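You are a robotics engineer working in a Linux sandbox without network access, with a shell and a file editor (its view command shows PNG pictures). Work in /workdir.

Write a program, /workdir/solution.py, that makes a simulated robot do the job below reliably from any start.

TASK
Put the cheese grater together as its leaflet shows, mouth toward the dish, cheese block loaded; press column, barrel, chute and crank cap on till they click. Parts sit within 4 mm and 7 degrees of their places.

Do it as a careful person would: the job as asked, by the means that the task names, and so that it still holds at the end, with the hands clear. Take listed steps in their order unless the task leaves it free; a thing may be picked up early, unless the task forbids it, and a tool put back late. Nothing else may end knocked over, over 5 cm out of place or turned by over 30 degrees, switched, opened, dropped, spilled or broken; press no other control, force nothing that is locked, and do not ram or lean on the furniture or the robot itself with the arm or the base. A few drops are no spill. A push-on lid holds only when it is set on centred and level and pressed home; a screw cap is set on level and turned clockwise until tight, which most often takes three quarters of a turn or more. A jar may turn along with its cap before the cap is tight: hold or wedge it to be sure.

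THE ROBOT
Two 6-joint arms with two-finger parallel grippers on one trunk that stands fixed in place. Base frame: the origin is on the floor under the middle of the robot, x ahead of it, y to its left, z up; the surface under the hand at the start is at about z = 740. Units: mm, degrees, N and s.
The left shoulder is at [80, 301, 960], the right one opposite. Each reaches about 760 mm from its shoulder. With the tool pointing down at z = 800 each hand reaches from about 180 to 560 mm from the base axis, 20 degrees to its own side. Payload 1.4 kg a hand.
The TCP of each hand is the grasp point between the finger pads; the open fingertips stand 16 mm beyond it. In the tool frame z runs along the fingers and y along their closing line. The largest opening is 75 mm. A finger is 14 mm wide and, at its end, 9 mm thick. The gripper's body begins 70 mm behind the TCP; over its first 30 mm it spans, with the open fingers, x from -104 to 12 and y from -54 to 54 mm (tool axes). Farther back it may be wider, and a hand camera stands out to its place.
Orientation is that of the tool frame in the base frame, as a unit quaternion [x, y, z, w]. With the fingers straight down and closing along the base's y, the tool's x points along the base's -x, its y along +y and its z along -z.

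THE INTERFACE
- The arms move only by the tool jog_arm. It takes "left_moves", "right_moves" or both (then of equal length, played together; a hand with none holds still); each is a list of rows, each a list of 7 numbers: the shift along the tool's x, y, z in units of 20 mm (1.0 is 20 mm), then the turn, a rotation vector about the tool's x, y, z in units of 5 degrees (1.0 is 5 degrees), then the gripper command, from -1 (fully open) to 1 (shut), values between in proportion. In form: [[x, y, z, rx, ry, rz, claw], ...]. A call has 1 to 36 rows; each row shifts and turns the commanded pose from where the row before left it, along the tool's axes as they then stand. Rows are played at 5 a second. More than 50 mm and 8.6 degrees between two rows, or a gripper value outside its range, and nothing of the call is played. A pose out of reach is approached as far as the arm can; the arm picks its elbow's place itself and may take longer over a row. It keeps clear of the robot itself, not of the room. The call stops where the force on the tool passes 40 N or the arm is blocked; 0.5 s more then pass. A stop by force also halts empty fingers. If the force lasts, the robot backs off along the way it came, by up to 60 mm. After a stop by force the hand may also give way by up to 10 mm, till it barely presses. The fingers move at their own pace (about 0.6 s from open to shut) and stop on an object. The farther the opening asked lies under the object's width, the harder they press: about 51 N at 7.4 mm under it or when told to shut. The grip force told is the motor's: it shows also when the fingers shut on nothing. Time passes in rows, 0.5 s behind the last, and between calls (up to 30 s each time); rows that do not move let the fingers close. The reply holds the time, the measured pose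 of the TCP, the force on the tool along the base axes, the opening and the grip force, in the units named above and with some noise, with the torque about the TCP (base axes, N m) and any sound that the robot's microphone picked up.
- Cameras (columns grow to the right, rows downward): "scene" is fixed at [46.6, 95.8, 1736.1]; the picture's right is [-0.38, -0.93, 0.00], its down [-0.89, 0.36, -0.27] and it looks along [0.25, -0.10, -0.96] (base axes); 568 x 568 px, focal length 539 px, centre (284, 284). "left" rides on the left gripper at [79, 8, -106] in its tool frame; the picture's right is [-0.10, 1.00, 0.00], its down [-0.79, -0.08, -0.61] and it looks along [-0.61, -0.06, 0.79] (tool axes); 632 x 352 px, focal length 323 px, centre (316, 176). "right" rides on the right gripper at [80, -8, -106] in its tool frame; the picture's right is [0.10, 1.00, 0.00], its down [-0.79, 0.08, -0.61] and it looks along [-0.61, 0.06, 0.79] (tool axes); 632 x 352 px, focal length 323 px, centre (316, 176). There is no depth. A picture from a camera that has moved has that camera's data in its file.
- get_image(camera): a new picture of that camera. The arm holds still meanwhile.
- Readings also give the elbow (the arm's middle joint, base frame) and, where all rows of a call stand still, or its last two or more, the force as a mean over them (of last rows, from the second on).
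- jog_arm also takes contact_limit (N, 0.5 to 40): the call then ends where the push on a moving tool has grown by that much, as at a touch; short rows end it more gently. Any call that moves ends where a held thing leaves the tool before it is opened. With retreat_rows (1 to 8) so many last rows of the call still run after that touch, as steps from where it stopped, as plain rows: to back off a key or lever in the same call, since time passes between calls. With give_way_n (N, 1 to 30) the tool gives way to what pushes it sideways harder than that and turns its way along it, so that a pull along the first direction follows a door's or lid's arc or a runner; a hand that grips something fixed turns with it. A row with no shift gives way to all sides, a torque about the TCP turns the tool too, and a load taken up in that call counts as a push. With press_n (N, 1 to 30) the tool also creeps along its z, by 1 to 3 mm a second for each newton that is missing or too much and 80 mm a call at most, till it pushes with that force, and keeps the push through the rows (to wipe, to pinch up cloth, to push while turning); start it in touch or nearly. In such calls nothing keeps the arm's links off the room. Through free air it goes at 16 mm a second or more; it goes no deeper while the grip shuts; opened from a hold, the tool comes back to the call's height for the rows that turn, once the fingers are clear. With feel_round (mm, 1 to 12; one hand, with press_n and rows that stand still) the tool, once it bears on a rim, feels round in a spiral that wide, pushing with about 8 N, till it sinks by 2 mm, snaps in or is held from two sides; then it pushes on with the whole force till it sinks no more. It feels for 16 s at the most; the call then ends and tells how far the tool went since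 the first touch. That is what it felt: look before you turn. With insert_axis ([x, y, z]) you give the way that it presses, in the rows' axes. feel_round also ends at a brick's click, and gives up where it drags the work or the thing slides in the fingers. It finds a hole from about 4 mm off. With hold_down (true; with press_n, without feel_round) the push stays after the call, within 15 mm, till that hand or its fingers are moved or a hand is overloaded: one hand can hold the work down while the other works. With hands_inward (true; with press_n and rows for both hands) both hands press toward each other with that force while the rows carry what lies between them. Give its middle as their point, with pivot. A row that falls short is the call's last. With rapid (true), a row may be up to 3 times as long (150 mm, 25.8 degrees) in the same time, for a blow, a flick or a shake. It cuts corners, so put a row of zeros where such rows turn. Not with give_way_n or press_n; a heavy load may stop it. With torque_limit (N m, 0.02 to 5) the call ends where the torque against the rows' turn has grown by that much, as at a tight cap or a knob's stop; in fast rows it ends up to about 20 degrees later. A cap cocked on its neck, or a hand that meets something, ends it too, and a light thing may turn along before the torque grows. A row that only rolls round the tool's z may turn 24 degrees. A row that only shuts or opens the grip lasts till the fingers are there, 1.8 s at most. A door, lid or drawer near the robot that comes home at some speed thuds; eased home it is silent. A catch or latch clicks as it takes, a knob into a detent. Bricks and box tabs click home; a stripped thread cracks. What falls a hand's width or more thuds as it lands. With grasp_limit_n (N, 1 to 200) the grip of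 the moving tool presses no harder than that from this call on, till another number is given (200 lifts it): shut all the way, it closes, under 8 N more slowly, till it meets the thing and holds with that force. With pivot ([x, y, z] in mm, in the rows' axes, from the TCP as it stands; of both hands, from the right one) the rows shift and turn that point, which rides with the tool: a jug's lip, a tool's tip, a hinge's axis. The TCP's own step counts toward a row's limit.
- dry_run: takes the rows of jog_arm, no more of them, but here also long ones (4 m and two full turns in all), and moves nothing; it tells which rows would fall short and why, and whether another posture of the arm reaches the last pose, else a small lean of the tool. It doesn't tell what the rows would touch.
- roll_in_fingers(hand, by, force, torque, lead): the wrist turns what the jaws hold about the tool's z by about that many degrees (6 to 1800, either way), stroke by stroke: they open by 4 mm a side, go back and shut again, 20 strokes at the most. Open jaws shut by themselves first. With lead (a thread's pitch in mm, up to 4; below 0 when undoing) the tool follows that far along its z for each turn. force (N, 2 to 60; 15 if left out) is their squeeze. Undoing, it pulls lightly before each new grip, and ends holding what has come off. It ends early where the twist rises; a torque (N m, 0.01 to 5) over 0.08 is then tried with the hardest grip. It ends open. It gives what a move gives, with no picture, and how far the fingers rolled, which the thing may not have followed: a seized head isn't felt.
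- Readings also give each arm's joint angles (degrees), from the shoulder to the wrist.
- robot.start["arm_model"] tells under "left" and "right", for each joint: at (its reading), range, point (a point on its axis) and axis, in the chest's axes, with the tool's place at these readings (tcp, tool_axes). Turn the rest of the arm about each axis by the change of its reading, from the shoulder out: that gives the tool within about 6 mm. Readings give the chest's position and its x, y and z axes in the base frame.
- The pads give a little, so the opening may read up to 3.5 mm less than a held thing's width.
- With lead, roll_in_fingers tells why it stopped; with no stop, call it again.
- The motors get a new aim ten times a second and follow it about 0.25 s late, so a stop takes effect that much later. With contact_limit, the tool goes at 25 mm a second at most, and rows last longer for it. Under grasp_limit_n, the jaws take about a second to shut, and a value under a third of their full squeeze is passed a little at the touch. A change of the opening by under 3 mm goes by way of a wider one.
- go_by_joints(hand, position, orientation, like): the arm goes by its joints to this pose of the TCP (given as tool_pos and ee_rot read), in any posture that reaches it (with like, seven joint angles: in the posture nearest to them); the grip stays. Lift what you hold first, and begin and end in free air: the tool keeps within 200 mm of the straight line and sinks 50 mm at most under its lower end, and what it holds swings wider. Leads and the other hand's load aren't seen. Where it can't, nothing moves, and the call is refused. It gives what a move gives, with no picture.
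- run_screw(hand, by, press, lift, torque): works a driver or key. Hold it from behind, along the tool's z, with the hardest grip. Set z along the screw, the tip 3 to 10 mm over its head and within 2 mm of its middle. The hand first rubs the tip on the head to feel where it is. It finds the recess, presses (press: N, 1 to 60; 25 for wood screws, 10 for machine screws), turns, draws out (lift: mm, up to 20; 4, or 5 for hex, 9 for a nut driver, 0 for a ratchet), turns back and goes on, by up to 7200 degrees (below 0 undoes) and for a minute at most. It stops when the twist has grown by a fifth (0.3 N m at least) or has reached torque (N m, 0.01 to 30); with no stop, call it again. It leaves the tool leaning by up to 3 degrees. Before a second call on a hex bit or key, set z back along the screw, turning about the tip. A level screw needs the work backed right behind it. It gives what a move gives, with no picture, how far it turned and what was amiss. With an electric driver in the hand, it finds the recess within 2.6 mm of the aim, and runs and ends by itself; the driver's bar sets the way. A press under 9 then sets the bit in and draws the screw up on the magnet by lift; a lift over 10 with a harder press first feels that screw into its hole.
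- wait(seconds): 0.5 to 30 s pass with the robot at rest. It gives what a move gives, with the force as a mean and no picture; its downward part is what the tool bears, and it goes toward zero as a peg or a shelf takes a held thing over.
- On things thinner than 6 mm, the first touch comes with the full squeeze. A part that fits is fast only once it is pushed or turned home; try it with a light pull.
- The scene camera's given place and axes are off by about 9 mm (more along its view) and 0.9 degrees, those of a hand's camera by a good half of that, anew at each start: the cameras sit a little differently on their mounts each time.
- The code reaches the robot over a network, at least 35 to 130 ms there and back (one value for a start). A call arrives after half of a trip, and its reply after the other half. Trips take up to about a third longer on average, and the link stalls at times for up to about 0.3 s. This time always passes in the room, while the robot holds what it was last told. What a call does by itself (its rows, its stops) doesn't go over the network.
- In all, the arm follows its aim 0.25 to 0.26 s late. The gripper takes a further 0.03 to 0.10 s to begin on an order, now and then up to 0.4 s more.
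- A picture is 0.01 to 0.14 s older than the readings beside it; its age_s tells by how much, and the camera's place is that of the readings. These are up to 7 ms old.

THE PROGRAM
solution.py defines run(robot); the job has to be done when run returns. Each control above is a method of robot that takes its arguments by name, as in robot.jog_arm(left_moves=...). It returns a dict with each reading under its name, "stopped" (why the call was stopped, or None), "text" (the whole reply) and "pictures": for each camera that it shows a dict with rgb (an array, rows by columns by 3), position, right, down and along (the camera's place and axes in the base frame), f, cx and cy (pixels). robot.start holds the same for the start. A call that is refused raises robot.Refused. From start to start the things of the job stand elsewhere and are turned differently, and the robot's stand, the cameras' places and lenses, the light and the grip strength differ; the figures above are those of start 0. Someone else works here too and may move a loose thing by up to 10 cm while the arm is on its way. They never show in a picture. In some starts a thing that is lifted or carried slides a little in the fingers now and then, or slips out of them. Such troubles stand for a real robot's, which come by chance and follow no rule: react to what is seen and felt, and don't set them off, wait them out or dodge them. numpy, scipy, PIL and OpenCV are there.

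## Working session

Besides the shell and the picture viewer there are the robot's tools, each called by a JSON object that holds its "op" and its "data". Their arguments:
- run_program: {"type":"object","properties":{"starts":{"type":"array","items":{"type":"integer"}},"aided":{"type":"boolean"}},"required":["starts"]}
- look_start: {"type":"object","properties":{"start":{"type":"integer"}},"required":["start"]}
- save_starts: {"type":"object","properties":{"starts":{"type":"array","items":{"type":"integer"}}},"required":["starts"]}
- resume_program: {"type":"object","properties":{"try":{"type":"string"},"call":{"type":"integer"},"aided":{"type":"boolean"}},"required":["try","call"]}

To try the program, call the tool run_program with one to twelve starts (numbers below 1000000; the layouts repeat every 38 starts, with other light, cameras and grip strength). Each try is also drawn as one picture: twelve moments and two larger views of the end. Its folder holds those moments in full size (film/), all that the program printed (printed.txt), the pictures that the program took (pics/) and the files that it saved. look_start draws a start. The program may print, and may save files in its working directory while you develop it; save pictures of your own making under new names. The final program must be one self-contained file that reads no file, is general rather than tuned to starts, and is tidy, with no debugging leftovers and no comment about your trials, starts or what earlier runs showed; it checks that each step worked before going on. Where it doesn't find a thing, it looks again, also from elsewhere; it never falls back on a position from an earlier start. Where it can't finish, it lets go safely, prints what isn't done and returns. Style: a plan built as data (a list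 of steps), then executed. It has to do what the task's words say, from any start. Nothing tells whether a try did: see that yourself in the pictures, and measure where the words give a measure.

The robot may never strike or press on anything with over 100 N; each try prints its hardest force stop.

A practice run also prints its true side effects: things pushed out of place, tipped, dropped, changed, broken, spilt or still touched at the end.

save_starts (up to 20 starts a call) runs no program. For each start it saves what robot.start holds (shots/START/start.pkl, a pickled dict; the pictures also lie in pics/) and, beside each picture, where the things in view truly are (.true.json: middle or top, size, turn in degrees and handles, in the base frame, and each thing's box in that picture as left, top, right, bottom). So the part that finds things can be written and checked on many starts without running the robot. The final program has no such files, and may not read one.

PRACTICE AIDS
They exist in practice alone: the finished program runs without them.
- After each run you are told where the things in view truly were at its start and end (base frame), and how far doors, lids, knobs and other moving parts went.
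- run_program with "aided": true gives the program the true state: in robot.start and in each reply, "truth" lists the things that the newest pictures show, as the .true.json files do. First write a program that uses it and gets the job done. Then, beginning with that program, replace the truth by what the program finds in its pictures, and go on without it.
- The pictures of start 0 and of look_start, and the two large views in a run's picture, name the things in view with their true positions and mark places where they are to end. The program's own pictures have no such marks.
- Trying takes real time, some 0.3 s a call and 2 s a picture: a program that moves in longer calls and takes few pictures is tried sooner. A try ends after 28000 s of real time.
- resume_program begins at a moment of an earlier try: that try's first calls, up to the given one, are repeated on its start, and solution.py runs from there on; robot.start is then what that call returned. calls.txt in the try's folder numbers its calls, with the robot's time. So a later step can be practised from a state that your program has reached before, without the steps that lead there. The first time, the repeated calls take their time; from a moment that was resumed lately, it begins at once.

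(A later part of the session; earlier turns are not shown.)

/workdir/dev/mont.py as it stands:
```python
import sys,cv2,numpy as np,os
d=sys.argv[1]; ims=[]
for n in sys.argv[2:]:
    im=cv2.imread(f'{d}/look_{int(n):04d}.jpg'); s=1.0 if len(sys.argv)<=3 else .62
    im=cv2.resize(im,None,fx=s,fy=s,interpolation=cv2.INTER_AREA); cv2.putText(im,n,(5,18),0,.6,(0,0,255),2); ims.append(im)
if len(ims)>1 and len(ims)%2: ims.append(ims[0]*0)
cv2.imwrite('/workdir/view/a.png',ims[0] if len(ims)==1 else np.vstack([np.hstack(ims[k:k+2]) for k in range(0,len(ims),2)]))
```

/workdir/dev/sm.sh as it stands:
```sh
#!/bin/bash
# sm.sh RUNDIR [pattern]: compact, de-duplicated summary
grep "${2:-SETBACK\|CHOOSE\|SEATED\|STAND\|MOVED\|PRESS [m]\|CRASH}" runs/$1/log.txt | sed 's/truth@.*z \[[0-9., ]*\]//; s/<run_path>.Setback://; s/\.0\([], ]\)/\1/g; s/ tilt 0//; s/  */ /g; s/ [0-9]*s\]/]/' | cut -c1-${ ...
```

```bash
cd /workdir && cat src/l_skills.py && cat src/j_cell.py
```

```text
# ---------------------------------------------------------------- handling the parts

class Handler(Planner):
    def read_square(self):
        """Looks at the drum's shaft from close by, and turns the drum's frame to the flats of its square."""
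        drum, scores = self.parts["drum"], []
        there = drum.world()
        point, axis = apply(there, 82 * Z), there[:3, 2]
        across = unit(np.cross(axis, Z + 0.3 * X))
        sides = [axis + spoke for spoke in spokes(3)] if axis[2] > 0.7 else [axis + 1.3 * Z + k * across for k in (-0.8, 0.8, 0)]
        hands = [hand for hand in self.hands if not hand.held and self.viewpoint(hand, point, 170, 0, sides[0]) is not None]
        for hand in sorted(hands, key=lambda hand: norm(point - shoulder(hand.side))):
            self.park(self.other(hand))
            self.set_gap(hand, OPEN)
            for side in sides:
                if "drum" in self.look_at(hand, point, 170, side=side):
                    scores.append(self.scene.square_scores(self.view, hand.camera))
                    LOG("square", self, ROLLS[scores[-1].argmax()], scores[-1].max())  # dev
            if np.sum(scores, 0).max() > 0.3:
                break
        if not scores or not drum.known():
            raise Setback("the drum's shaft was not seen")
        drum.roll(ROLLS[np.sum(scores, 0).argmax()])
        drum.roll(90 * np.argmin((drum.world() @ spin(Z, (0, 90, 180, 270)))[:, 2, 0]))
        LOG("rolled", self, drum)  # dev

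    def seize(self, part, move):
        """Brings the fingers round a part, looking on the way, and shuts them."""
        hand, planned = move.hand, part.world()

        def track():
            end = part.world() @ move.grasp
            return Track(hand, end, end[:3, 2], np.zeros(3))

        self.park(self.other(hand))
        self.set_gap(hand, move.gap)
        self.go(hand, track().at(HOVER))
        for back, seek in ((24, [part.name] * (part.name != "drum" and part.bearer is None)), (0, [])):
            seen = part.name in self.look(hand, seek)
            if not (seen or back == 0 and part.known()) or max(apart(planned, part.world())) > 12:
                raise Setback(f"the {part.name} is not where it was")
            try:
                self.line_up(track(), back, 2.0 if back else 0.9, 16 if back else 8)
            except Setback:
                move.grasps.shun(move.grasp)
                raise
        self.set_gap(hand, 0, grasp_limit_n=SQUEEZE.get(part.name, 200))
        if not -5 < hand.gap - move.width < 3:
            move.grasps.shun(move.grasp)
            self.set_gap(hand, move.gap)
            raise Setback(f"the {part.name} was not caught")
        hand.held, hand.grip, hand.move, move.origin = part, hand.gap, move, planned
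        in_pads = to_step(inv(hand.world()) @ part.world() @ move.grasp) * (1, 0, 1, 0, 1, 0)
        play, into = 0.3 if move.grasps.flats[move.index] else 1.8, adjoint(move.grasp)
        part.put(hand, from_step(in_pads) @ inv(move.grasp), into @ spread(1, 0.5, 1, play, 1.5, play) @ into.T)

    def pick(self, part, move, away):
        self.seize(part, move)
        move.hand.haven = pose(away) @ move.hand.world()
        self.creep(move.hand, move.hand.haven, 23)
        self.inspect(move.hand)

    def sees_held(self, hand):
        """Looks at what the hand holds, and lower down if it is not where it was."""
        part, was, down = hand.held, hand.held.local, -hand.world()[2, :3]
        for drop, slide in ((0, 1.2), (0, 5), (12, 5), (24, 5), (36, 5), (48, 5)):
            if hand.notice_loss():
                raise Setback(f"the {part.name} slipped from the fingers")
            part.local, into = pose(drop * down) @ was, adjoint(inv(was))
            self.belief.forget(part.slot, into @ spread(slide, 0.2, slide, 0.15 * slide, 2 * slide, 0.15 * slide) @ into.T, 1.0)
            if part.name in self.look(hand):
                return True
        part.local = was
        return False

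    def inspect(self, hand):
        if not self.sees_held(hand):
            raise Setback(f"the {hand.held.name} is not seen in the fingers")
        if abs(hand.gap - hand.grip) > 2.5 or norm(apply(hand.held.local, hand.move.grasp[:3, 3])) > 10:
            raise Setback(f"the {hand.held.name} has slid in the fingers")

    def release(self, hand):
        self.set_gap(hand, hand.move.gap)
        hand.held, hand.haven = None, hand.world() @ shift(z=-HOVER)

    def withdraw(self, hand):
        if apart(hand.world(), hand.haven)[0] > 4:
            self.creep(hand, hand.haven, 19)

    def set_down(self, hand, there):
        part = hand.held

        def track():
            return Track(hand, there @ inv(part.local), -Z, apply(part.local, part.shape.middle))

        self.go(hand, track().at(45 if self.sees_held(hand) else 85))
        seen = self.sees_held(hand)
        down = track()
        self.line_up(down, 3 if seen else 55, 1.5, 14)
        self.slide(down, -4, 2, 2)
        self.relax(hand)
        self.release(hand)
        part.lay(there, 3, 3)
        self.withdraw(hand)
        if part.name not in self.look(hand, [part.name] * (part.name != "drum")):
            part.sightings = 0

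    def put_away(self, hand):
        """Sets what the hand holds down on a free spot."""
        part, move = hand.held, hand.move
        self.park(self.other(hand))
        for places in self.stops(part):
            scores = move.grasps.rate(hand, self.space([part]), places, LIFT)[:, move.index]
            if scores.max() > 0:
                return self.set_down(hand, places[scores.argmax()])
        self.set_down(hand, move.origin)

    def set_aside(self, part, stand, shunned=None):
        """Moves a loose part to a spot from which it can be taken with the grater on this stand; tells whether anything moved."""
        goals, reach = np.zeros((0, 4, 4)), np.zeros(0)
        for places in self.stops(part, shunned):
            places = places[places[:, 2, 2] > 0.99]
            goals, reach = np.vstack([goals, places]), np.r_[reach, self.reach_later(part, places, stand)]
            if np.sum(reach > 34) > 2 * len(places):
                break
        return self.shift_part(part, goals, np.minimum(36 - reach, 99), -10)

    def shift_part(self, part, goals, costs, least):
        """Carries a loose part to the best of these poses on the table, or to a stop on the way, if that scores enough."""
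        wish = part, LIFT, goals, LIFT, costs[:, None]
        if not len(goals):
            return False
        move = self.choose(*wish)
        if move.score < 8 and self.make_room(wish, move.score):
            return True
        if move.score > least:
            self.pick(part, move, LIFT)
            self.set_down(move.hand, goals[move.goal] if move.stop is None else move.stop)
        return move.score > least

    def make_room(self, wish, score):
        """Sets aside a loose part without which a carry would be much easier; tells whether there was one."""
        part, _, goals, *_ = wish
        others = [other for other in self.loose() if other is not part and other not in self.waiting]
        others = sorted(others, key=lambda other: min(apart(other.world(), there)[0] for there in (part.world(), goals[0])))[:4]
        if not others or self.choose(*wish, without=others).score <= score + 6:
            return False
        for count in range(1, len(others) + 1):
            move = self.choose(*wish, without=others[:count])
            if move.score > score + 6:
                hands = carried(move.tools, np.vstack([PALM_BALLS, (0, 0, -20, 45), (-70, 0, -55, 40)])).reshape(-1, 4)
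                self.waiting.append(part)
                try:
                    return self.set_aside(others[count - 1], self.parts["foot"].world(), hands)
                finally:
                    self.waiting.pop()
        return False

    def toppled(self):
        return [part for part in self.loose() if part.name != "drum" and lean_of(part.world()) > 60]

    def all_upright(self):
        return not self.toppled()

    def stand_up(self):
        """Turns a toppled part as far toward upright as a hand can, and lets it settle on a free spot."""
        part = self.toppled()[0]
        spots = np.array([*islice(self.spots(part, part.shape.radius + 10), 3)]).reshape(-1, 1, 4, 4)
        for leans in np.array([(0, 13, 26), (39, 50, 62), (88, 102, 117)])[:3 if lean_of(part.world()) > 120 else 2]:
            turns = YAWS[:, None, None] @ pose(rotation=turning(spokes(4)[:, None] * leans[:, None]))
            goals = (spots @ part.shape.resting(turns.reshape(-1, 4, 4))).reshape(-1, 4, 4)
            if self.shift_part(part, goals, 0.2 * (lean_of(goals) - leans[0]), 10 - self.restlessness):
                return
        raise Setback(f"the {part.name} cannot be stood up")

    def grater_has_room(self):
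        return self.parts["dish"].bearer is not None or not self.hemmed_in()

    def give_grater_room(self):
        if not any(self.set_aside(part, self.parts["foot"].world()) for part in self.hemmed_in()):
            raise Setback("a part is in the grater's way and cannot be moved")

    def foot_stands_well(self):
        foot = self.parts["foot"]
        return self.parts["column"].bearer is foot or self.ease(foot.world()) > 24

    def move_foot(self):
        """Drags the foot by its peg as far as the grip holds, or first clears a part out of its way."""
        foot = self.parts["foot"]
        move, way, blockers = self.choose_stand()
        LOG("stand", self, way[0], way[-1], blockers)  # dev
        swept = carried(way, grid(np.linspace(-70, 70, 7), (-35, 0, 35), [8], [15])).reshape(-1, 4)
        if blockers:
            if not self.set_aside(blockers[0], way[-1], swept):
                raise Setback(f"the {blockers[0].name} is in the foot's way and cannot be moved")
            return
        hand = move.hand
        self.seize(foot, move)
        start, count = foot.world(), int(np.add(*apart(way[0], way[-1])) / 8) + 1
        for there in dragging(start, standing(*way[-1, :2, 3], yaw_of(way[-1])), [*np.arange(1, count) / count, 1, 1]):
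            self.nudge({hand: hand.turns_for(shift(z=1) @ there @ inv(foot.local), 0 * Z) + hand.lag - hand.idle_lag()})
            if abs(hand.gap - hand.grip) > 2:
                break
        self.let_go_of_foot(hand)
        self.withdraw(hand)
        self.look(hand, ["foot"])

    def let_go_of_foot(self, hand):
        foot = hand.held
        self.relax(hand)
        foot.lay(standing(*foot.world()[:2, 3], yaw_of(foot.world())), 4, 4)
        foot.sightings = 0
        self.release(hand)

    def recover(self):
        """Gets both hands empty and into free air."""
        self.relax(*self.hands)
        for hand in self.hands:
            if hand.held is self.parts["foot"]:
                self.let_go_of_foot(hand)
            hand.notice_loss()
            self.withdraw(hand)
        for hand in self.hands:
            if hand.held:
                self.put_away(hand)

    def hands_clear(self):
        return all(not hand.held and np.abs(hand.q - REST).max() <= 5 for hand in self.hands)

    def stand_clear(self):
        for hand in self.hands:
            self.park(hand)
# ---------------------------------------------------------------- looking and travelling

SURVEY = (("right", 350, -200), ("right", 520, -130), ("right", 560, 50), ("right", 330, 40),
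          ("left", 330, 330), ("left", 520, 330), ("left", 600, 200), ("left", 430, 150), ("left", 290, 170))
FRINGE = (("left", 260, 370), ("left", 250, 110), ("right", 250, -30), ("right", 260, -200))
REST = np.array([0.0, -25, 102, 78, 90, 0])


class Cell(Driver):
    """The robot, with what it knows of its surroundings."""

    def __init__(self, robot):
        self.scene, self.room, self.rng = Scene(), Room(), np.random.default_rng(0)
        self.parts, self.belief, self.span = self.scene.parts, self.scene.belief, None
        super().__init__(robot, self.belief)

    def space(self, without=(), hand=None):
        """What is to be kept clear of: the room, the parts that are not in a hand, and the arm beside this one."""
        placed = [(part.shape, part.world()) for part in self.scene.known() if part not in without and part.bearer not in self.hands]
        if self.span is None:
            placed.append((CLUTTER, HERE))
        return Space(self.room, placed, self.other(hand).balls() if hand else None)

    def route(self, hand, goal):
        space, extra = self.space(hand=hand), hand.load_balls()
        return find_route(lambda q: space.clearance(arm_balls(hand.frames_at(q), extra)), hand.q, goal, self.rng)

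    def travel(self, hand, goal):
        """Goes through free air to these joint angles."""
        if leeway(goal) < -8:
            raise Setback(f"the {hand.name} hand does not reach there")
        if (route := self.route(hand, goal)) is None:
            raise Setback(f"no way was found for the {hand.name} arm")
        self.follow(hand, route)

    def go(self, hand, target):
        self.travel(hand, joints_for(hand.side, hand.reading_at(target)))

    def park(self, hand):
        if np.abs(hand.q - REST).max() > 5:
            self.travel(hand, REST)

    def look(self, hand, seek=()):
        view = self.picture(hand)
        view.block_fingers(inv(hand.camera.local), hand.gap)
        view.screens = [(Screen(carried(inv(hand.camera.world()), self.other(hand).balls())), HERE)]
        matches = self.scene.study(view, hand.camera, seek)
        self.room.study(view, hand.camera.world(), [(part.shape, inv(hand.camera.world()) @ part.world()) for part in self.scene.known()])
        self.view = view
        if "hopper" in matches:
            self.room.mill = self.parts["hopper"].world()[1, 3] - 85
        LOG("look", self, hand, view, matches)  # dev
        return matches

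    def find_fingers(self, hand):
        """Finds how the camera sits on the hand."""
        for gap in (0, 30, OPEN):
            self.set_gap(hand, gap)
            match = best_match(self.picture(hand), finger_shape(hand.gap), *self.belief.doubt(hand.camera, hand), [])
            LOG("fingers", self, hand, match)  # dev
            if match and match.support > 0.45:
                self.belief.learn(hand.camera, hand, match.seen_at, *match.evidence())

    def viewpoint(self, hand, point, distance, whim, side):
        """The joint angles from which the camera best sees a point from this side, in the upper half of its picture."""
        heading = np.degrees(np.arctan2(*(point - shoulder(hand.side))[1::-1]))
        yaw, tilt, lean = grid(np.arange(-90, 91, 15), np.arange(-20, 61, 10), (-25, 0, 25)).T
        eye = apply(hand.camera.local, distance * unit((0, -0.22, 1)))
        tools = pose(point) @ spin(Z, heading) @ spin(X, lean) @ spin(Y, -tilt) @ spin(Z, yaw) @ DOWN @ pose(-eye)
        joints = hand.joints_at(tools)
        space, askew = self.space(hand=hand), np.abs(tilt + 5) + np.abs(lean)
        if side is not None:
            lines = unit((tools @ hand.camera.local)[:, :3, 3] - point)
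            sight = np.r_[point, 0] + np.c_[lines, 0 * yaw][:, None] * np.linspace(60, distance, 8)[:, None]
            askew = 0.2 * askew + 90 * norm(lines - unit(side), axis=1) - 3 * np.minimum(space.clearance(sight), 10)
        costs = askew + 0.3 * np.abs(yaw) + whim * self.rng.normal(size=len(yaw))
        usable = np.flatnonzero(leeway(joints) > 6)
        if len(usable):
            balls = arm_balls(hand.frames_at(joints[usable]), hand.load_balls())
            usable = usable[space.clearance(balls) > 15]
        return joints[usable[costs[usable].argmin()]] if len(usable) else None

    def look_at(self, hand, point, distance, whim=0, seek=(), side=None):
        for farther in (0, 40, 80):
            joints = self.viewpoint(hand, np.array(point, float), distance + farther, whim, side)
            if joints is not None and (route := self.route(hand, joints)):
                self.follow(hand, route)
                return self.look(hand, seek)
        return {}

    def look_across(self, hand, point):
        """Looks at a point near one hand with the other hand's camera, across the first one's line of sight."""
        other = self.other(hand)
        across = unit(np.cross(point - hand.camera.world()[:3, 3], Z))
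        across *= np.sign(across @ (shoulder(other.side) - shoulder(hand.side) - 200 * X))
        self.set_gap(other, OPEN)
        return self.look_at(other, point, 220, side=across + 0.5 * Z)

    def sweep(self, done, whim, seek=()):
        """Looks over the table, hand by hand, till `done` says that it is enough."""
        for name, x, y in SURVEY + FRINGE * (whim > 0):
            if done():
                return
            hand = self.hands[name == "right"]
            self.park(self.other(hand))
            self.look_at(hand, np.r_[(x, y) + whim * self.rng.normal(size=2), TABLE], 370 - whim, whim, seek)

    def find_borders(self):
        """Looks again for the mill, the leaflet and the wall, if they have not been seen."""
        borders = ((1, 430, -240, lambda: self.parts["hopper"].sightings > 1), (1, 660, 20, lambda: self.room.seen(PALE)),
                   (0, 660, 180, lambda: self.room.seen(PALE)), (0, 450, 420, lambda: self.room.seen(BLUE)))
        for index, x, y, seen in borders * 3:
            if not seen():
                self.park(self.hands[1 - index])
                self.look_at(self.hands[index], np.r_[(x, y) + 20 * self.rng.normal(size=2), TABLE], 380, 15)

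    def loose(self):
        return [part for part in self.scene.known() if part.bearer is None and part.name not in ("foot", "hopper")]

    def missing(self):
        return [part for part in self.parts.values()
                if part.name != "hopper" and (part.local is None or part.bearer is None and part.sightings < 2)]

    def parts_found(self):
        return self.span is not None and not self.missing()

    def find_parts(self):
        """Looks till every part has been seen twice: first where it last was, then all over the table."""
        if self.span is None:
            for hand in self.hands:
                self.find_fingers(hand)
            self.sweep(lambda: False, 0)
            self.find_borders()
        for whim in (0, 20, 40):
            for part in self.missing() * 3:
                place = part.world()[:2, 3] if part.known() else part.last_place
                if part in self.missing() and place is not None:
                    hand = self.hands[int(place[1] < 60)]
                    self.park(self.other(hand))
                    self.look_at(hand, np.r_[place, TABLE], 320, 25)
            self.sweep(lambda: not self.missing(), whim + 10)
            for part in self.missing():
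                if part.local is None and (whim or part.last_place is not None):
                    part.lose(toppled=True)
        if self.missing():
            raise Setback("not found: " + ", ".join(part.name for part in self.missing()))
        if self.span is None:
            places = [part.world()[:2, 3] for part in self.loose()]
            self.span = np.min(places, 0), np.max(places, 0)


CLUTTER = Shape()
CLUTTER.prism([(300, 500, 0), (300, 500, 105)], standing(500, 0, 0))
CLUTTER.done()
```

```bash
cd /workdir && cat src/m_fitting.py && cat src/e_belief.py
```

```text
# ---------------------------------------------------------------- putting the parts together

class Joining:
    """A held part on its way to its seat."""

    def __init__(self, seat, at, hand, base, clicks):
        self.seat, self.at, self.hand, self.part, self.base, self.clicks = seat, at, hand, hand.held, base, clicks
        self.aside, self.twist, self.backing = np.zeros(3), 0.0, None

    def track(self):
        there, tip = self.base.world() @ self.at, np.array(self.seat.tip, float)
        end = pose(self.aside) @ there @ pose(tip) @ spin(Z, self.twist) @ pose(-tip) @ inv(self.part.local)
        return Track(self.hand, end, self.seat.way * there[:3, 2], apply(self.part.local, tip), self.backing)


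class Fitter(Handler):
    def __init__(self, robot):
        super().__init__(robot)
        self.seated, self.snapped, self.pops_before = set(), [], {}

    def costs_at(self, seat):
        """A seat's costs for the grasps of both hands; at the drum, the other hand must be able to hold against the push."""
        unaided = [seat.base == "drum" and self.backing_scores(self.other(hand), self.space()).max() < 0 for hand in self.hands]
        return np.hstack([seat.costs(self.grasps[seat.part].poses) + 99 * alone for alone in unaided])

    def fetch(self, seat):
        """Gets the part into a hand, held so that it can go on its seat."""
        part, base = self.parts[seat.part], self.parts[seat.base]
        for _ in range(6):
            if not self.parts_found():
                self.find_parts()
            if seat.part == "drum":
                self.read_square()
            goals = base.world() @ seat.variants() @ shift(z=-seat.way * seat.left)
            away = -seat.way * goals[0, :3, 2] * (seat.depth - seat.left + 25)
            lift = away if part.bearer else LIFT
            wish = part, lift, goals, away, self.costs_at(seat)
            move = self.choose(*wish)
            if move.score < 22 and self.make_room(wish, move.score):
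                continue
            if move.score < -30:
                raise Setback(f"no grasp takes the {part.name} to its place")
            self.pick(part, move, lift)
            if move.stop is None:
                return move
            self.set_down(move.hand, move.stop)
        raise Setback(f"the {part.name} could not be taken the right way")

    def hover(self, joining):
        """Holds the part before its seat and looks at the two with both cameras."""
        hand, foot = joining.hand, self.parts["foot"]
        grater, planned = [part for part in self.scene.known() if part is foot or isinstance(part.bearer, Part)], foot.world()
        track, sightings = joining.track(), sum(part.sightings for part in grater)
        self.go(hand, track.at(joining.seat.depth + 25))
        self.inspect(hand)
        self.look_across(hand, apply(track.at(joining.seat.depth + 10), track.point))
        if not foot.known() or sum(part.sightings for part in grater) == sightings or max(apart(planned, foot.world())) > 10:
            foot.sightings = 0
            raise Setback("the grater is not where it was")
        if joining.seat.base == "drum":
            joining.backing = self.back_drum([self.other(hand)])
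            joining.clicks = self.clicks
        else:
            self.park(self.other(hand))

    def check_joints(self, joining):
        if any(self.may_be_undone(part) for part in self.snapped if part is not joining.part):
            raise Setback("a joint of the grater has popped open")

    def engage(self, joining):
        """Lines the part up with its seat and takes it in as far as a light push does."""
        hand, seat = joining.hand, joining.seat
        for reach in (2.6, 3.4, 4.2):
            self.check_joints(joining)
            self.creep(hand, joining.track().at(seat.depth + 9), 9)
            self.inspect(hand)
            if not joining.base.known():
                raise Setback(f"the {seat.base} is not where it was")
            track = joining.track()
            self.line_up(track, seat.depth + 2, 0.6, 3.6)
            LOG("press", self, joining, "lined")  # dev
            self.slide(track, seat.depth - 6, 4, 1.5)
            LOG("press", self, joining, "touched")  # dev
            if self.feel_round(track, seat.depth - 4.5, reach, 2.5 * (seat.period > 30)):
                joining.aside = -joining.track().aside()
                self.slide(track, seat.left, 4, 3 if seat.left else 2)
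                LOG("press", self, joining, "engaged")  # dev
                return track
            LOG("press", self, joining, "missed")  # dev
            self.relax(hand)
        raise Setback(f"the {seat.part} did not go in")

    def lower(self, joining, track):
        """Lets the part come to rest."""
        if not joining.seat.left:
            self.slide(track, -3, 4, 1.5)
        return track

    def drive(self, joining, track):
        """Presses harder and harder till this part has clicked, and any that had come undone below it."""
        for _ in range(4):
            if self.clicks - self.pops < len({*self.snapped, joining.part}) or track.left() > 2.5:
                self.slide(track, -4, joining.seat.push, 1.2)
        return track

    def twist_on(self, joining, track):
        """Tries the crank at other turns till it takes the square, and then turns it to hang down."""
        clear = max(track.short() + 2, 10.5)
        for twist in (7, -7, 14, -14, 22, -22, 32, -32, 42, None):
            if track.left() < 4:
                break
            if twist is None:
                raise Setback("the crank did not take the square")
            self.relax(joining.hand)
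            self.check_joints(joining)
            joining.twist = twist
            track = joining.track()
            self.line_up(track, clear, 0.8, 3)
            self.slide(track, 0, 4, 1.5)
            LOG("press", self, joining, f"twist {twist}")  # dev
        self.slide(track, -1.5, 4, 1.5)
        self.relax(joining.hand)
        joining.base.roll(joining.twist)
        down = -joining.base.world()[2, :2]
        joining.twist = np.clip(np.degrees(np.arctan2(down[1], down[0])), -25, 25)
        upright = joining.track()
        if leeway(joining.hand.joints_at(np.array([upright.end, upright.end @ shift(z=-HOVER)]))).min() > 2:
            self.creep(joining.hand, upright.at(track.short()), 3, track.point)
            joining.base.roll(joining.twist)
        joining.twist = 0
        return joining.track()

    def pinch(self, joining, track):
        """Presses the cap on with both hands at once, so that the grater bears none of it."""
        backing = track.backing = joining.backing or self.back_drum([self.other(joining.hand)])
        for push in np.arange(2, joining.seat.push, 1.5):
            if self.clicks > joining.clicks and track.left() < 3:
                break
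            track.push = backing.push = push
            self.nudge({track.hand: track.turns(track.short() - 0.5), backing.hand: backing.turns(-BENDING * push)})
            LOG("slide", self, track)  # dev
            LOG("slide", self, backing)  # dev
        self.relax(track.hand, backing.hand)
        if self.clicks == joining.clicks:
            raise Setback("the cap did not click")
        return track

    def may_be_undone(self, part):
        """Whether a joint has popped since the part was last pressed, and pressing it could make that good."""
        uppermost = [snapped for snapped in self.snapped if snapped.name != "cap"][-1:]
        short_of_clicks = self.clicks - self.pops < len(self.snapped)
        return short_of_clicks and self.pops > self.pops_before[part] and (part.name == "cap" or part in uppermost)

    def fitted(self, seat):
        part = self.parts[seat.part]
        if part not in self.seated or not isinstance(part.bearer, Part):
            return False
        return part in self.snapped and not self.may_be_undone(part) if seat.push else part.misses < 4

    def fit(self, seat):
        """Puts a part on its seat; one that is there already is first pressed again, or looked at again."""
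        part, base = self.parts[seat.part], self.parts[seat.base]
        if part.bearer is base and seat.push and (part in self.snapped or seat.offset(part.local)[0] < 6):
            return self.press_again(seat)
        if part.bearer is base:
            self.confirm(seat)
            if self.fitted(seat):
                return
        if seat.part == "crank":
            attempt(self.read_square)
        move = self.fetch(seat)
        joining = Joining(seat, seat.variants()[move.goal], move.hand, base, self.clicks)
        self.hover(joining)
        self.complete(joining, self.engage(joining))

    def press_again(self, seat):
        part = self.parts[seat.part]
        move = self.choose(part, 0 * Z, part.world()[None], 0 * Z, self.costs_at(seat)[0])
        if move.score == -np.inf:
            raise Setback(f"no grasp presses the {part.name} home")
        at = min(seat.variants(), key=lambda at: apart(at, part.local)[1])
        self.seize(part, move)
        joining = Joining(seat, at, move.hand, self.parts[seat.base], self.clicks)
        move.hand.haven = joining.track().at(seat.depth + 25)
        self.complete(joining, joining.track())

    def complete(self, joining, track):
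        """Takes an engaged part home, leaves it there and looks how it sits."""
        seat, part = joining.seat, joining.part
        self.pops_before[part] = self.pops
        try:
            track = getattr(self, seat.finish)(joining, track)
        except Setback:
            if (self.clicks == joining.clicks if seat.part == "cap" else track.left() > 3.5) and part not in self.snapped:
                raise
        LOG("press", self, joining, "finished")  # dev
        self.relax(joining.hand)
        LOG("press", self, joining, "relaxed")  # dev
        clicked = self.clicks - self.pops > len(self.snapped) or self.clicks > joining.clicks and track.short() < 3.5
        if seat.push and clicked and part not in self.snapped:
            self.snapped.append(part)
        self.leave(joining, track.short() * (seat.part != "cheese"))
        self.confirm(seat)
        LOG("seated", self, part, joining.at)  # dev

    def leave(self, joining, short):
        """Lets go of a part on its seat and takes the hands away; the drum is first pushed the rest of the way."""
        seat = joining.seat
        joining.part.put(joining.base, joining.at @ shift(z=-seat.way * short), spread(1, 1, 2, 1.5, 1.5, 3))
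        self.release(joining.hand)
        self.withdraw(joining.hand)
        if seat.part == "drum":
            self.look(joining.hand)
            self.back_drum(self.hands)
        for hand in self.hands:
            self.withdraw(hand)
        self.loosen()

    def confirm(self, seat):
        """Looks, if need be from several sides, how the part sits; if it is not seen there, looks whether it fell."""
        part = self.parts[seat.part]
        hand = min(self.hands, key=lambda hand: apart(hand.world(), part.world())[0])
        seen = part.name in self.look(hand)
        for side in spokes(3):
            if seen and seat.holds(part.local):
                break
            self.belief.forget(part.slot, spread(1.5, 1.5, 2, 2, 2, 2), 1.0)
            self.park(self.other(hand))
            there = part.world()
            seen |= part.name in self.look_at(hand, apply(there, part.shape.middle), 210, side=0.6 * side + Z - seat.way * there[:3, 2])
        if not seen and (part not in self.snapped or self.may_be_undone(part)):
            felt = part.bearer, part.local
            part.lose(toppled=True)
            self.sweep(part.known, 10)
            if not part.known():
                part.put(*felt, spread(1, 1, 2, 1.5, 1.5, 3))
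            elif part in self.snapped:
                self.snapped.remove(part)
        part.misses = 0
        self.seated.discard(part)
        if part.bearer and (seat.holds(part.local) or part in self.snapped):
            self.seated.add(part)

    def loosen(self):
        """Allows for what a push may have done to the parts that are together."""
        for part in self.scene.known():
            if part.name == "foot":
                self.belief.forget(part.slot, spread(0.7, 0.7, 0, 0, 0, 0.4), 1.0)
            elif isinstance(part.bearer, Part):
                self.belief.forget(part.slot, spread(0.5, 0.5, 0.5, 0.5, 0.5, 0.5), 1.0)

    def flange(self):
        return pose(self.parts["drum"].world()[:3, 3], (self.parts["barrel"].world() @ spin(Y, 90))[:3, :3])

    def backing_scores(self, hand, space):
        return self.grasps["flange"].rate(hand, space, self.flange()[None], -20 * self.flange()[:3, 2])[0]

    def back_drum(self, hands):
        """Sets two fingertips against the drum's flange, pushes it home and keeps a light push on it."""
        drum, grasps, axis = self.parts["drum"], self.grasps["flange"], self.flange()[:3, 2]
        spaces = [self.space(hand=hand) for hand in hands]
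        if self.other(hands[0]).held:
            spaces[0].balls = np.vstack([spaces[0].balls, carried(pose(-40 * axis), spaces[0].balls)])
        scores = np.array([self.backing_scores(hand, space) for hand, space in zip(hands, spaces)])
        LOG("backing", self, scores.max(1))  # dev
        if scores.max() == -np.inf:
            raise Setback("no hand gets behind the drum")
        side, k = np.unravel_index(scores.argmax(), scores.shape)
        hand = hands[side]
        self.set_gap(hand, 47)
        self.go(hand, pose(-20 * axis) @ self.flange() @ grasps.poses[k])
        self.look(hand)
        track = Track(hand, self.flange() @ grasps.poses[k], axis, 16 * Z)
        self.line_up(track, 0, 0.9, 7)
        self.slide(track, drum.local[0, 3] + DRUM_HOME - 9, 3, 1.3)
        track.end = track.at(track.left())
        drum.local[0, 3] = -DRUM_HOME
        self.belief.forget(drum.slot, spread(0.5, 0.5, 2, 0.5, 0.5, 0), 1.0)
        return track
# ---------------------------------------------------------------- what the robot believes

def spread(*deviations):
    return np.diag(np.square(deviations, dtype=float))


class Belief:
    """A Kalman filter over the errors of the arms, the cameras' mounts and the poses of the things."""

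    def __init__(self):
        self.members, self.cov = [], np.zeros((0, 0))

    def enrol(self, member, spreads):
        self.members.append(member)
        self.cov = block_diag(self.cov, spread(*spreads))
        return slice(len(self.cov) - len(spreads), len(self.cov))

    def dismiss(self, member):
        """Takes out the member that was enrolled last."""
        self.members.remove(member)
        self.cov = self.cov[:member.slot.start, :member.slot.start]

    def forget(self, slot, doubt, kept=0.0):
        """Keeps only a share of what is known of these entries, and adds doubt."""
        self.cov[slot] *= kept
        self.cov[:, slot] *= kept
        self.cov[slot, slot] += doubt

    def relation(self, viewer, body):
        """The pose of a body in the viewer's frame, and its rates by the entries of the filter."""
        seen_at = inv(viewer.world()) @ body.world()
        return seen_at, body.rates() - adjoint(inv(seen_at)) @ viewer.rates()

    def doubt(self, viewer, body):
        seen_at, rates = self.relation(viewer, body)
        return seen_at, rates @ self.cov @ rates.T

    def learn(self, viewer, body, seen_at, information, pull=np.zeros(6)):
        change = np.zeros(len(self.cov))
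        for _ in range(3):
            expected, rates = self.relation(viewer, body)
            link = self.cov @ rates.T
            gain = link @ inv(np.eye(6) + information @ rates @ link)
            step = gain @ (pull + information @ (to_step(inv(expected) @ seen_at) + rates @ change)) - change
            for member in self.members:
                member.nudge(step[member.slot])
            change += step
        self.cov -= gain @ information @ link.T
        self.cov = (self.cov + self.cov.T) / 2


class Body:
    """A thing with an uncertain pose: on the table, or borne by a hand or by another thing."""

    def __init__(self, belief):
        self.belief, self.bearer, self.local = belief, None, None
        self.slot = belief.enrol(self, np.ones(6))

    def put(self, bearer, local, doubt):
        self.bearer, self.local = bearer, local
        self.belief.forget(self.slot, doubt)

    def world(self):
        return self.bearer.world() @ self.local if self.bearer else self.local

    def rates(self):
        rates = adjoint(inv(self.local)) @ self.bearer.rates() if self.bearer else np.zeros((6, len(self.belief.cov)))
        rates[:, self.slot] += np.eye(6)
        return rates

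    def nudge(self, step):
        if self.local is not None:
            self.local = self.local @ from_step(step)


class Part(Body):
    def __init__(self, belief, name, shape):
        super().__init__(belief)
        self.name, self.shape = name, shape
        self.colours, self.shades, self.mark, self.period, self.support = LOOKS[name]
        self.over = shift(z=2 * shape.middle[2]) @ spin(X, 180)
        self.sightings = self.misses = 0
        self.rests, self.lay_at, self.last_place = [HERE], HERE, None

    def lose(self, toppled=False):
        """Gives up its pose; from now on it may be found lying, if it has toppled."""
        if self.known():
            self.last_place = self.world()[:2, 3]
        self.bearer = self.local = None
        if toppled:
            self.rests = [HERE] + [self.shape.resting(pose(rotation=turning(turn))) for turn in TOPPLES.get(self.name, [])]

    def reframe(self, change):
        """Gives it another frame, in which it looks much the same."""
        self.local, into = self.local @ change, adjoint(inv(change))
        self.belief.cov[self.slot] = into @ self.belief.cov[self.slot]
        self.belief.cov[:, self.slot] = self.belief.cov[:, self.slot] @ into.T

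    def roll(self, degrees):
        self.reframe(spin(Z, degrees))

    def may_be_over(self):
        return self.name in SOCKETS and self.bearer is None and len(self.rests) > 1

    def turn_over(self):
        self.reframe(self.over)
        self.lay_at = self.lay_at @ self.over

    def known(self):
        return self.local is not None and (not isinstance(self.bearer, Part) or self.bearer.known())

    def on(self, base):
        """Its pose on a part that bears it, or on itself; None if that one does not."""
        if self is base:
            return HERE
        below = self.bearer.on(base) if isinstance(self.bearer, Part) else None
        return None if below is None else below @ self.local

    def lay(self, there, distance, angle):
        """Puts it on the table, with doubt about its place and its turn."""
        into = adjoint(pose(rotation=there[:3, :3].T))
        tilt, self.lay_at = 0.1 if abs(there[2, 2]) > 0.99 else 2.0, there
        self.put(None, there, into @ spread(distance, distance, 0.5 * tilt + 0.05, tilt, tilt, angle) @ into.T)


class Linkage:
    """Where a TCP truly is: the joints' readings, with the arm's stand, zeros, sag and play put right."""

    STAND, ZEROS, SAG, PLAY = (slice(k, k + 6) for k in (0, 6, 12, 18))
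    USUAL = np.r_[0, 0, -1, 0, -0.65, 0, np.zeros(6), 0, 0.045, 0.03, 0.37, 0.22, 0, np.zeros(6)]
    SPREADS = np.array([[10, 5, 3, 0.4, 0.6, 0.3], [0.6, 0.7, 0.7, 2.5, 2, 2.2],
                        [0.01, 0.05, 0.05, 0.22, 0.22, 0.01], [0.1, 0.1, 0.1, 0.2, 0.2, 0.2]]).ravel()
    LINK_WEIGHTS = ((1, (0, 0, 132), 14.4), (2, (-30, 0, 122), 9.6), (3, (0, 0, 37), 4.6), (5, (0, 0, 56), 9.8))

    def __init__(self, belief, side):
        self.belief, self.side = belief, side
        self.errors, self.q, self.load = self.USUAL.copy(), np.zeros(6), np.zeros(6)
        self.slot = belief.enrol(self, self.SPREADS)
        self.nudge(0)

    def nudge(self, step):
        self.errors += step
        self.stand = pose(shoulder(self.side)) @ from_step(self.errors[self.STAND]) @ pose(-shoulder(self.side))
        self.frames = self.frames_at(self.q)

    def moved_to(self, q):
        kept = np.exp(-np.abs(q - self.q).max() / 8)
        self.errors[self.PLAY] *= kept
        doubt = spread(*self.SPREADS[self.PLAY]) * (1 - kept ** 2)
        self.belief.forget(slice(self.slot.stop - 6, self.slot.stop), doubt, kept)
        self.q, self.load = q, self.load_at(q)
        self.nudge(0)

    def load_at(self, q):
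        """The torque of the arm's own weight about each joint, N m."""
        frames = np.array(linkage(self.side, q))
        axes = np.einsum("kij,kj->ki", frames[:6, :3, :3], joint_axes(self.side))
        torques = np.zeros(6)
        for link, middle, weight in self.LINK_WEIGHTS:
            levers = apply(frames[link], middle) - frames[:link + 1, :3, 3]
            torques[:link + 1] += np.sum(np.cross(Z, levers) * axes[:link + 1], 1) * weight / 1000
        return torques

    def bend(self, load):
        return self.errors[self.ZEROS] + self.errors[self.SAG] * load + self.errors[self.PLAY]

    def frames_at(self, q):
        return [self.stand @ frame for frame in linkage(self.side, q + self.bend(self.load))]

    def joints_at(self, T):
        """About what the joints read when the TCP truly is at T."""
        return joints_for(self.side, inv(self.stand) @ T) - self.bend(self.load)

    def reading_at(self, T):
        """What the TCP reads when it truly is at T."""
        q = self.joints_at(T)
        return linkage(self.side, q + self.bend(self.load) - self.bend(self.load_at(q)))[-1]

    def world(self):
        return self.frames[-1]

    def rates(self):
        into = inv(self.world())
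        joints = np.array([adjoint(into @ frame)[:, 3:] @ axis for frame, axis in zip(self.frames, joint_axes(self.side))]).T
        rates = np.zeros((6, len(self.belief.cov)))
        rates[:, self.slot] = np.c_[adjoint(into @ pose(shoulder(self.side))), joints, joints * self.load, joints]
        return rates
```

```bash
cd /workdir && rm -f view/a.png && python dev/mont.py runs/029_start117 133 148 156 215 && W=200 dev/sm.sh 029_start117 | head -70
```

```text
[66] CHOOSE dish [388.6 306.5 739.9] yaw 5 take 37 end 37 direct 37 stops 1 score 37
[124] SEATED dish True False [-0.7 1.1 0.5 0.2 -0. 0. ] 
[124] CHOOSE column [217.3 191.9 740. ] yaw 2 take 27 end 37 direct 27 stops 1 score 28
[148] MOVED dish 133 [308, 165, 770] -93 -> 148 [317, 169, 774] -97 tilt 9
[180] SEATED column True True [ 0.1 0.5 0.8 -0. -0.2 -0.3] 
[180] CHOOSE barrel [508.2 400.8 740.1] yaw -175 take 31 end 37 direct -inf stops 19 score 29
[215] CHOOSE barrel [488. 149.8 740. ] yaw 81 take 37 end 37 direct 37 stops 1 score 37
[238] SETBACK hover < fit < attempt :: the grater is not where it was
[262] CRASH Traceback (most recent call last):
```

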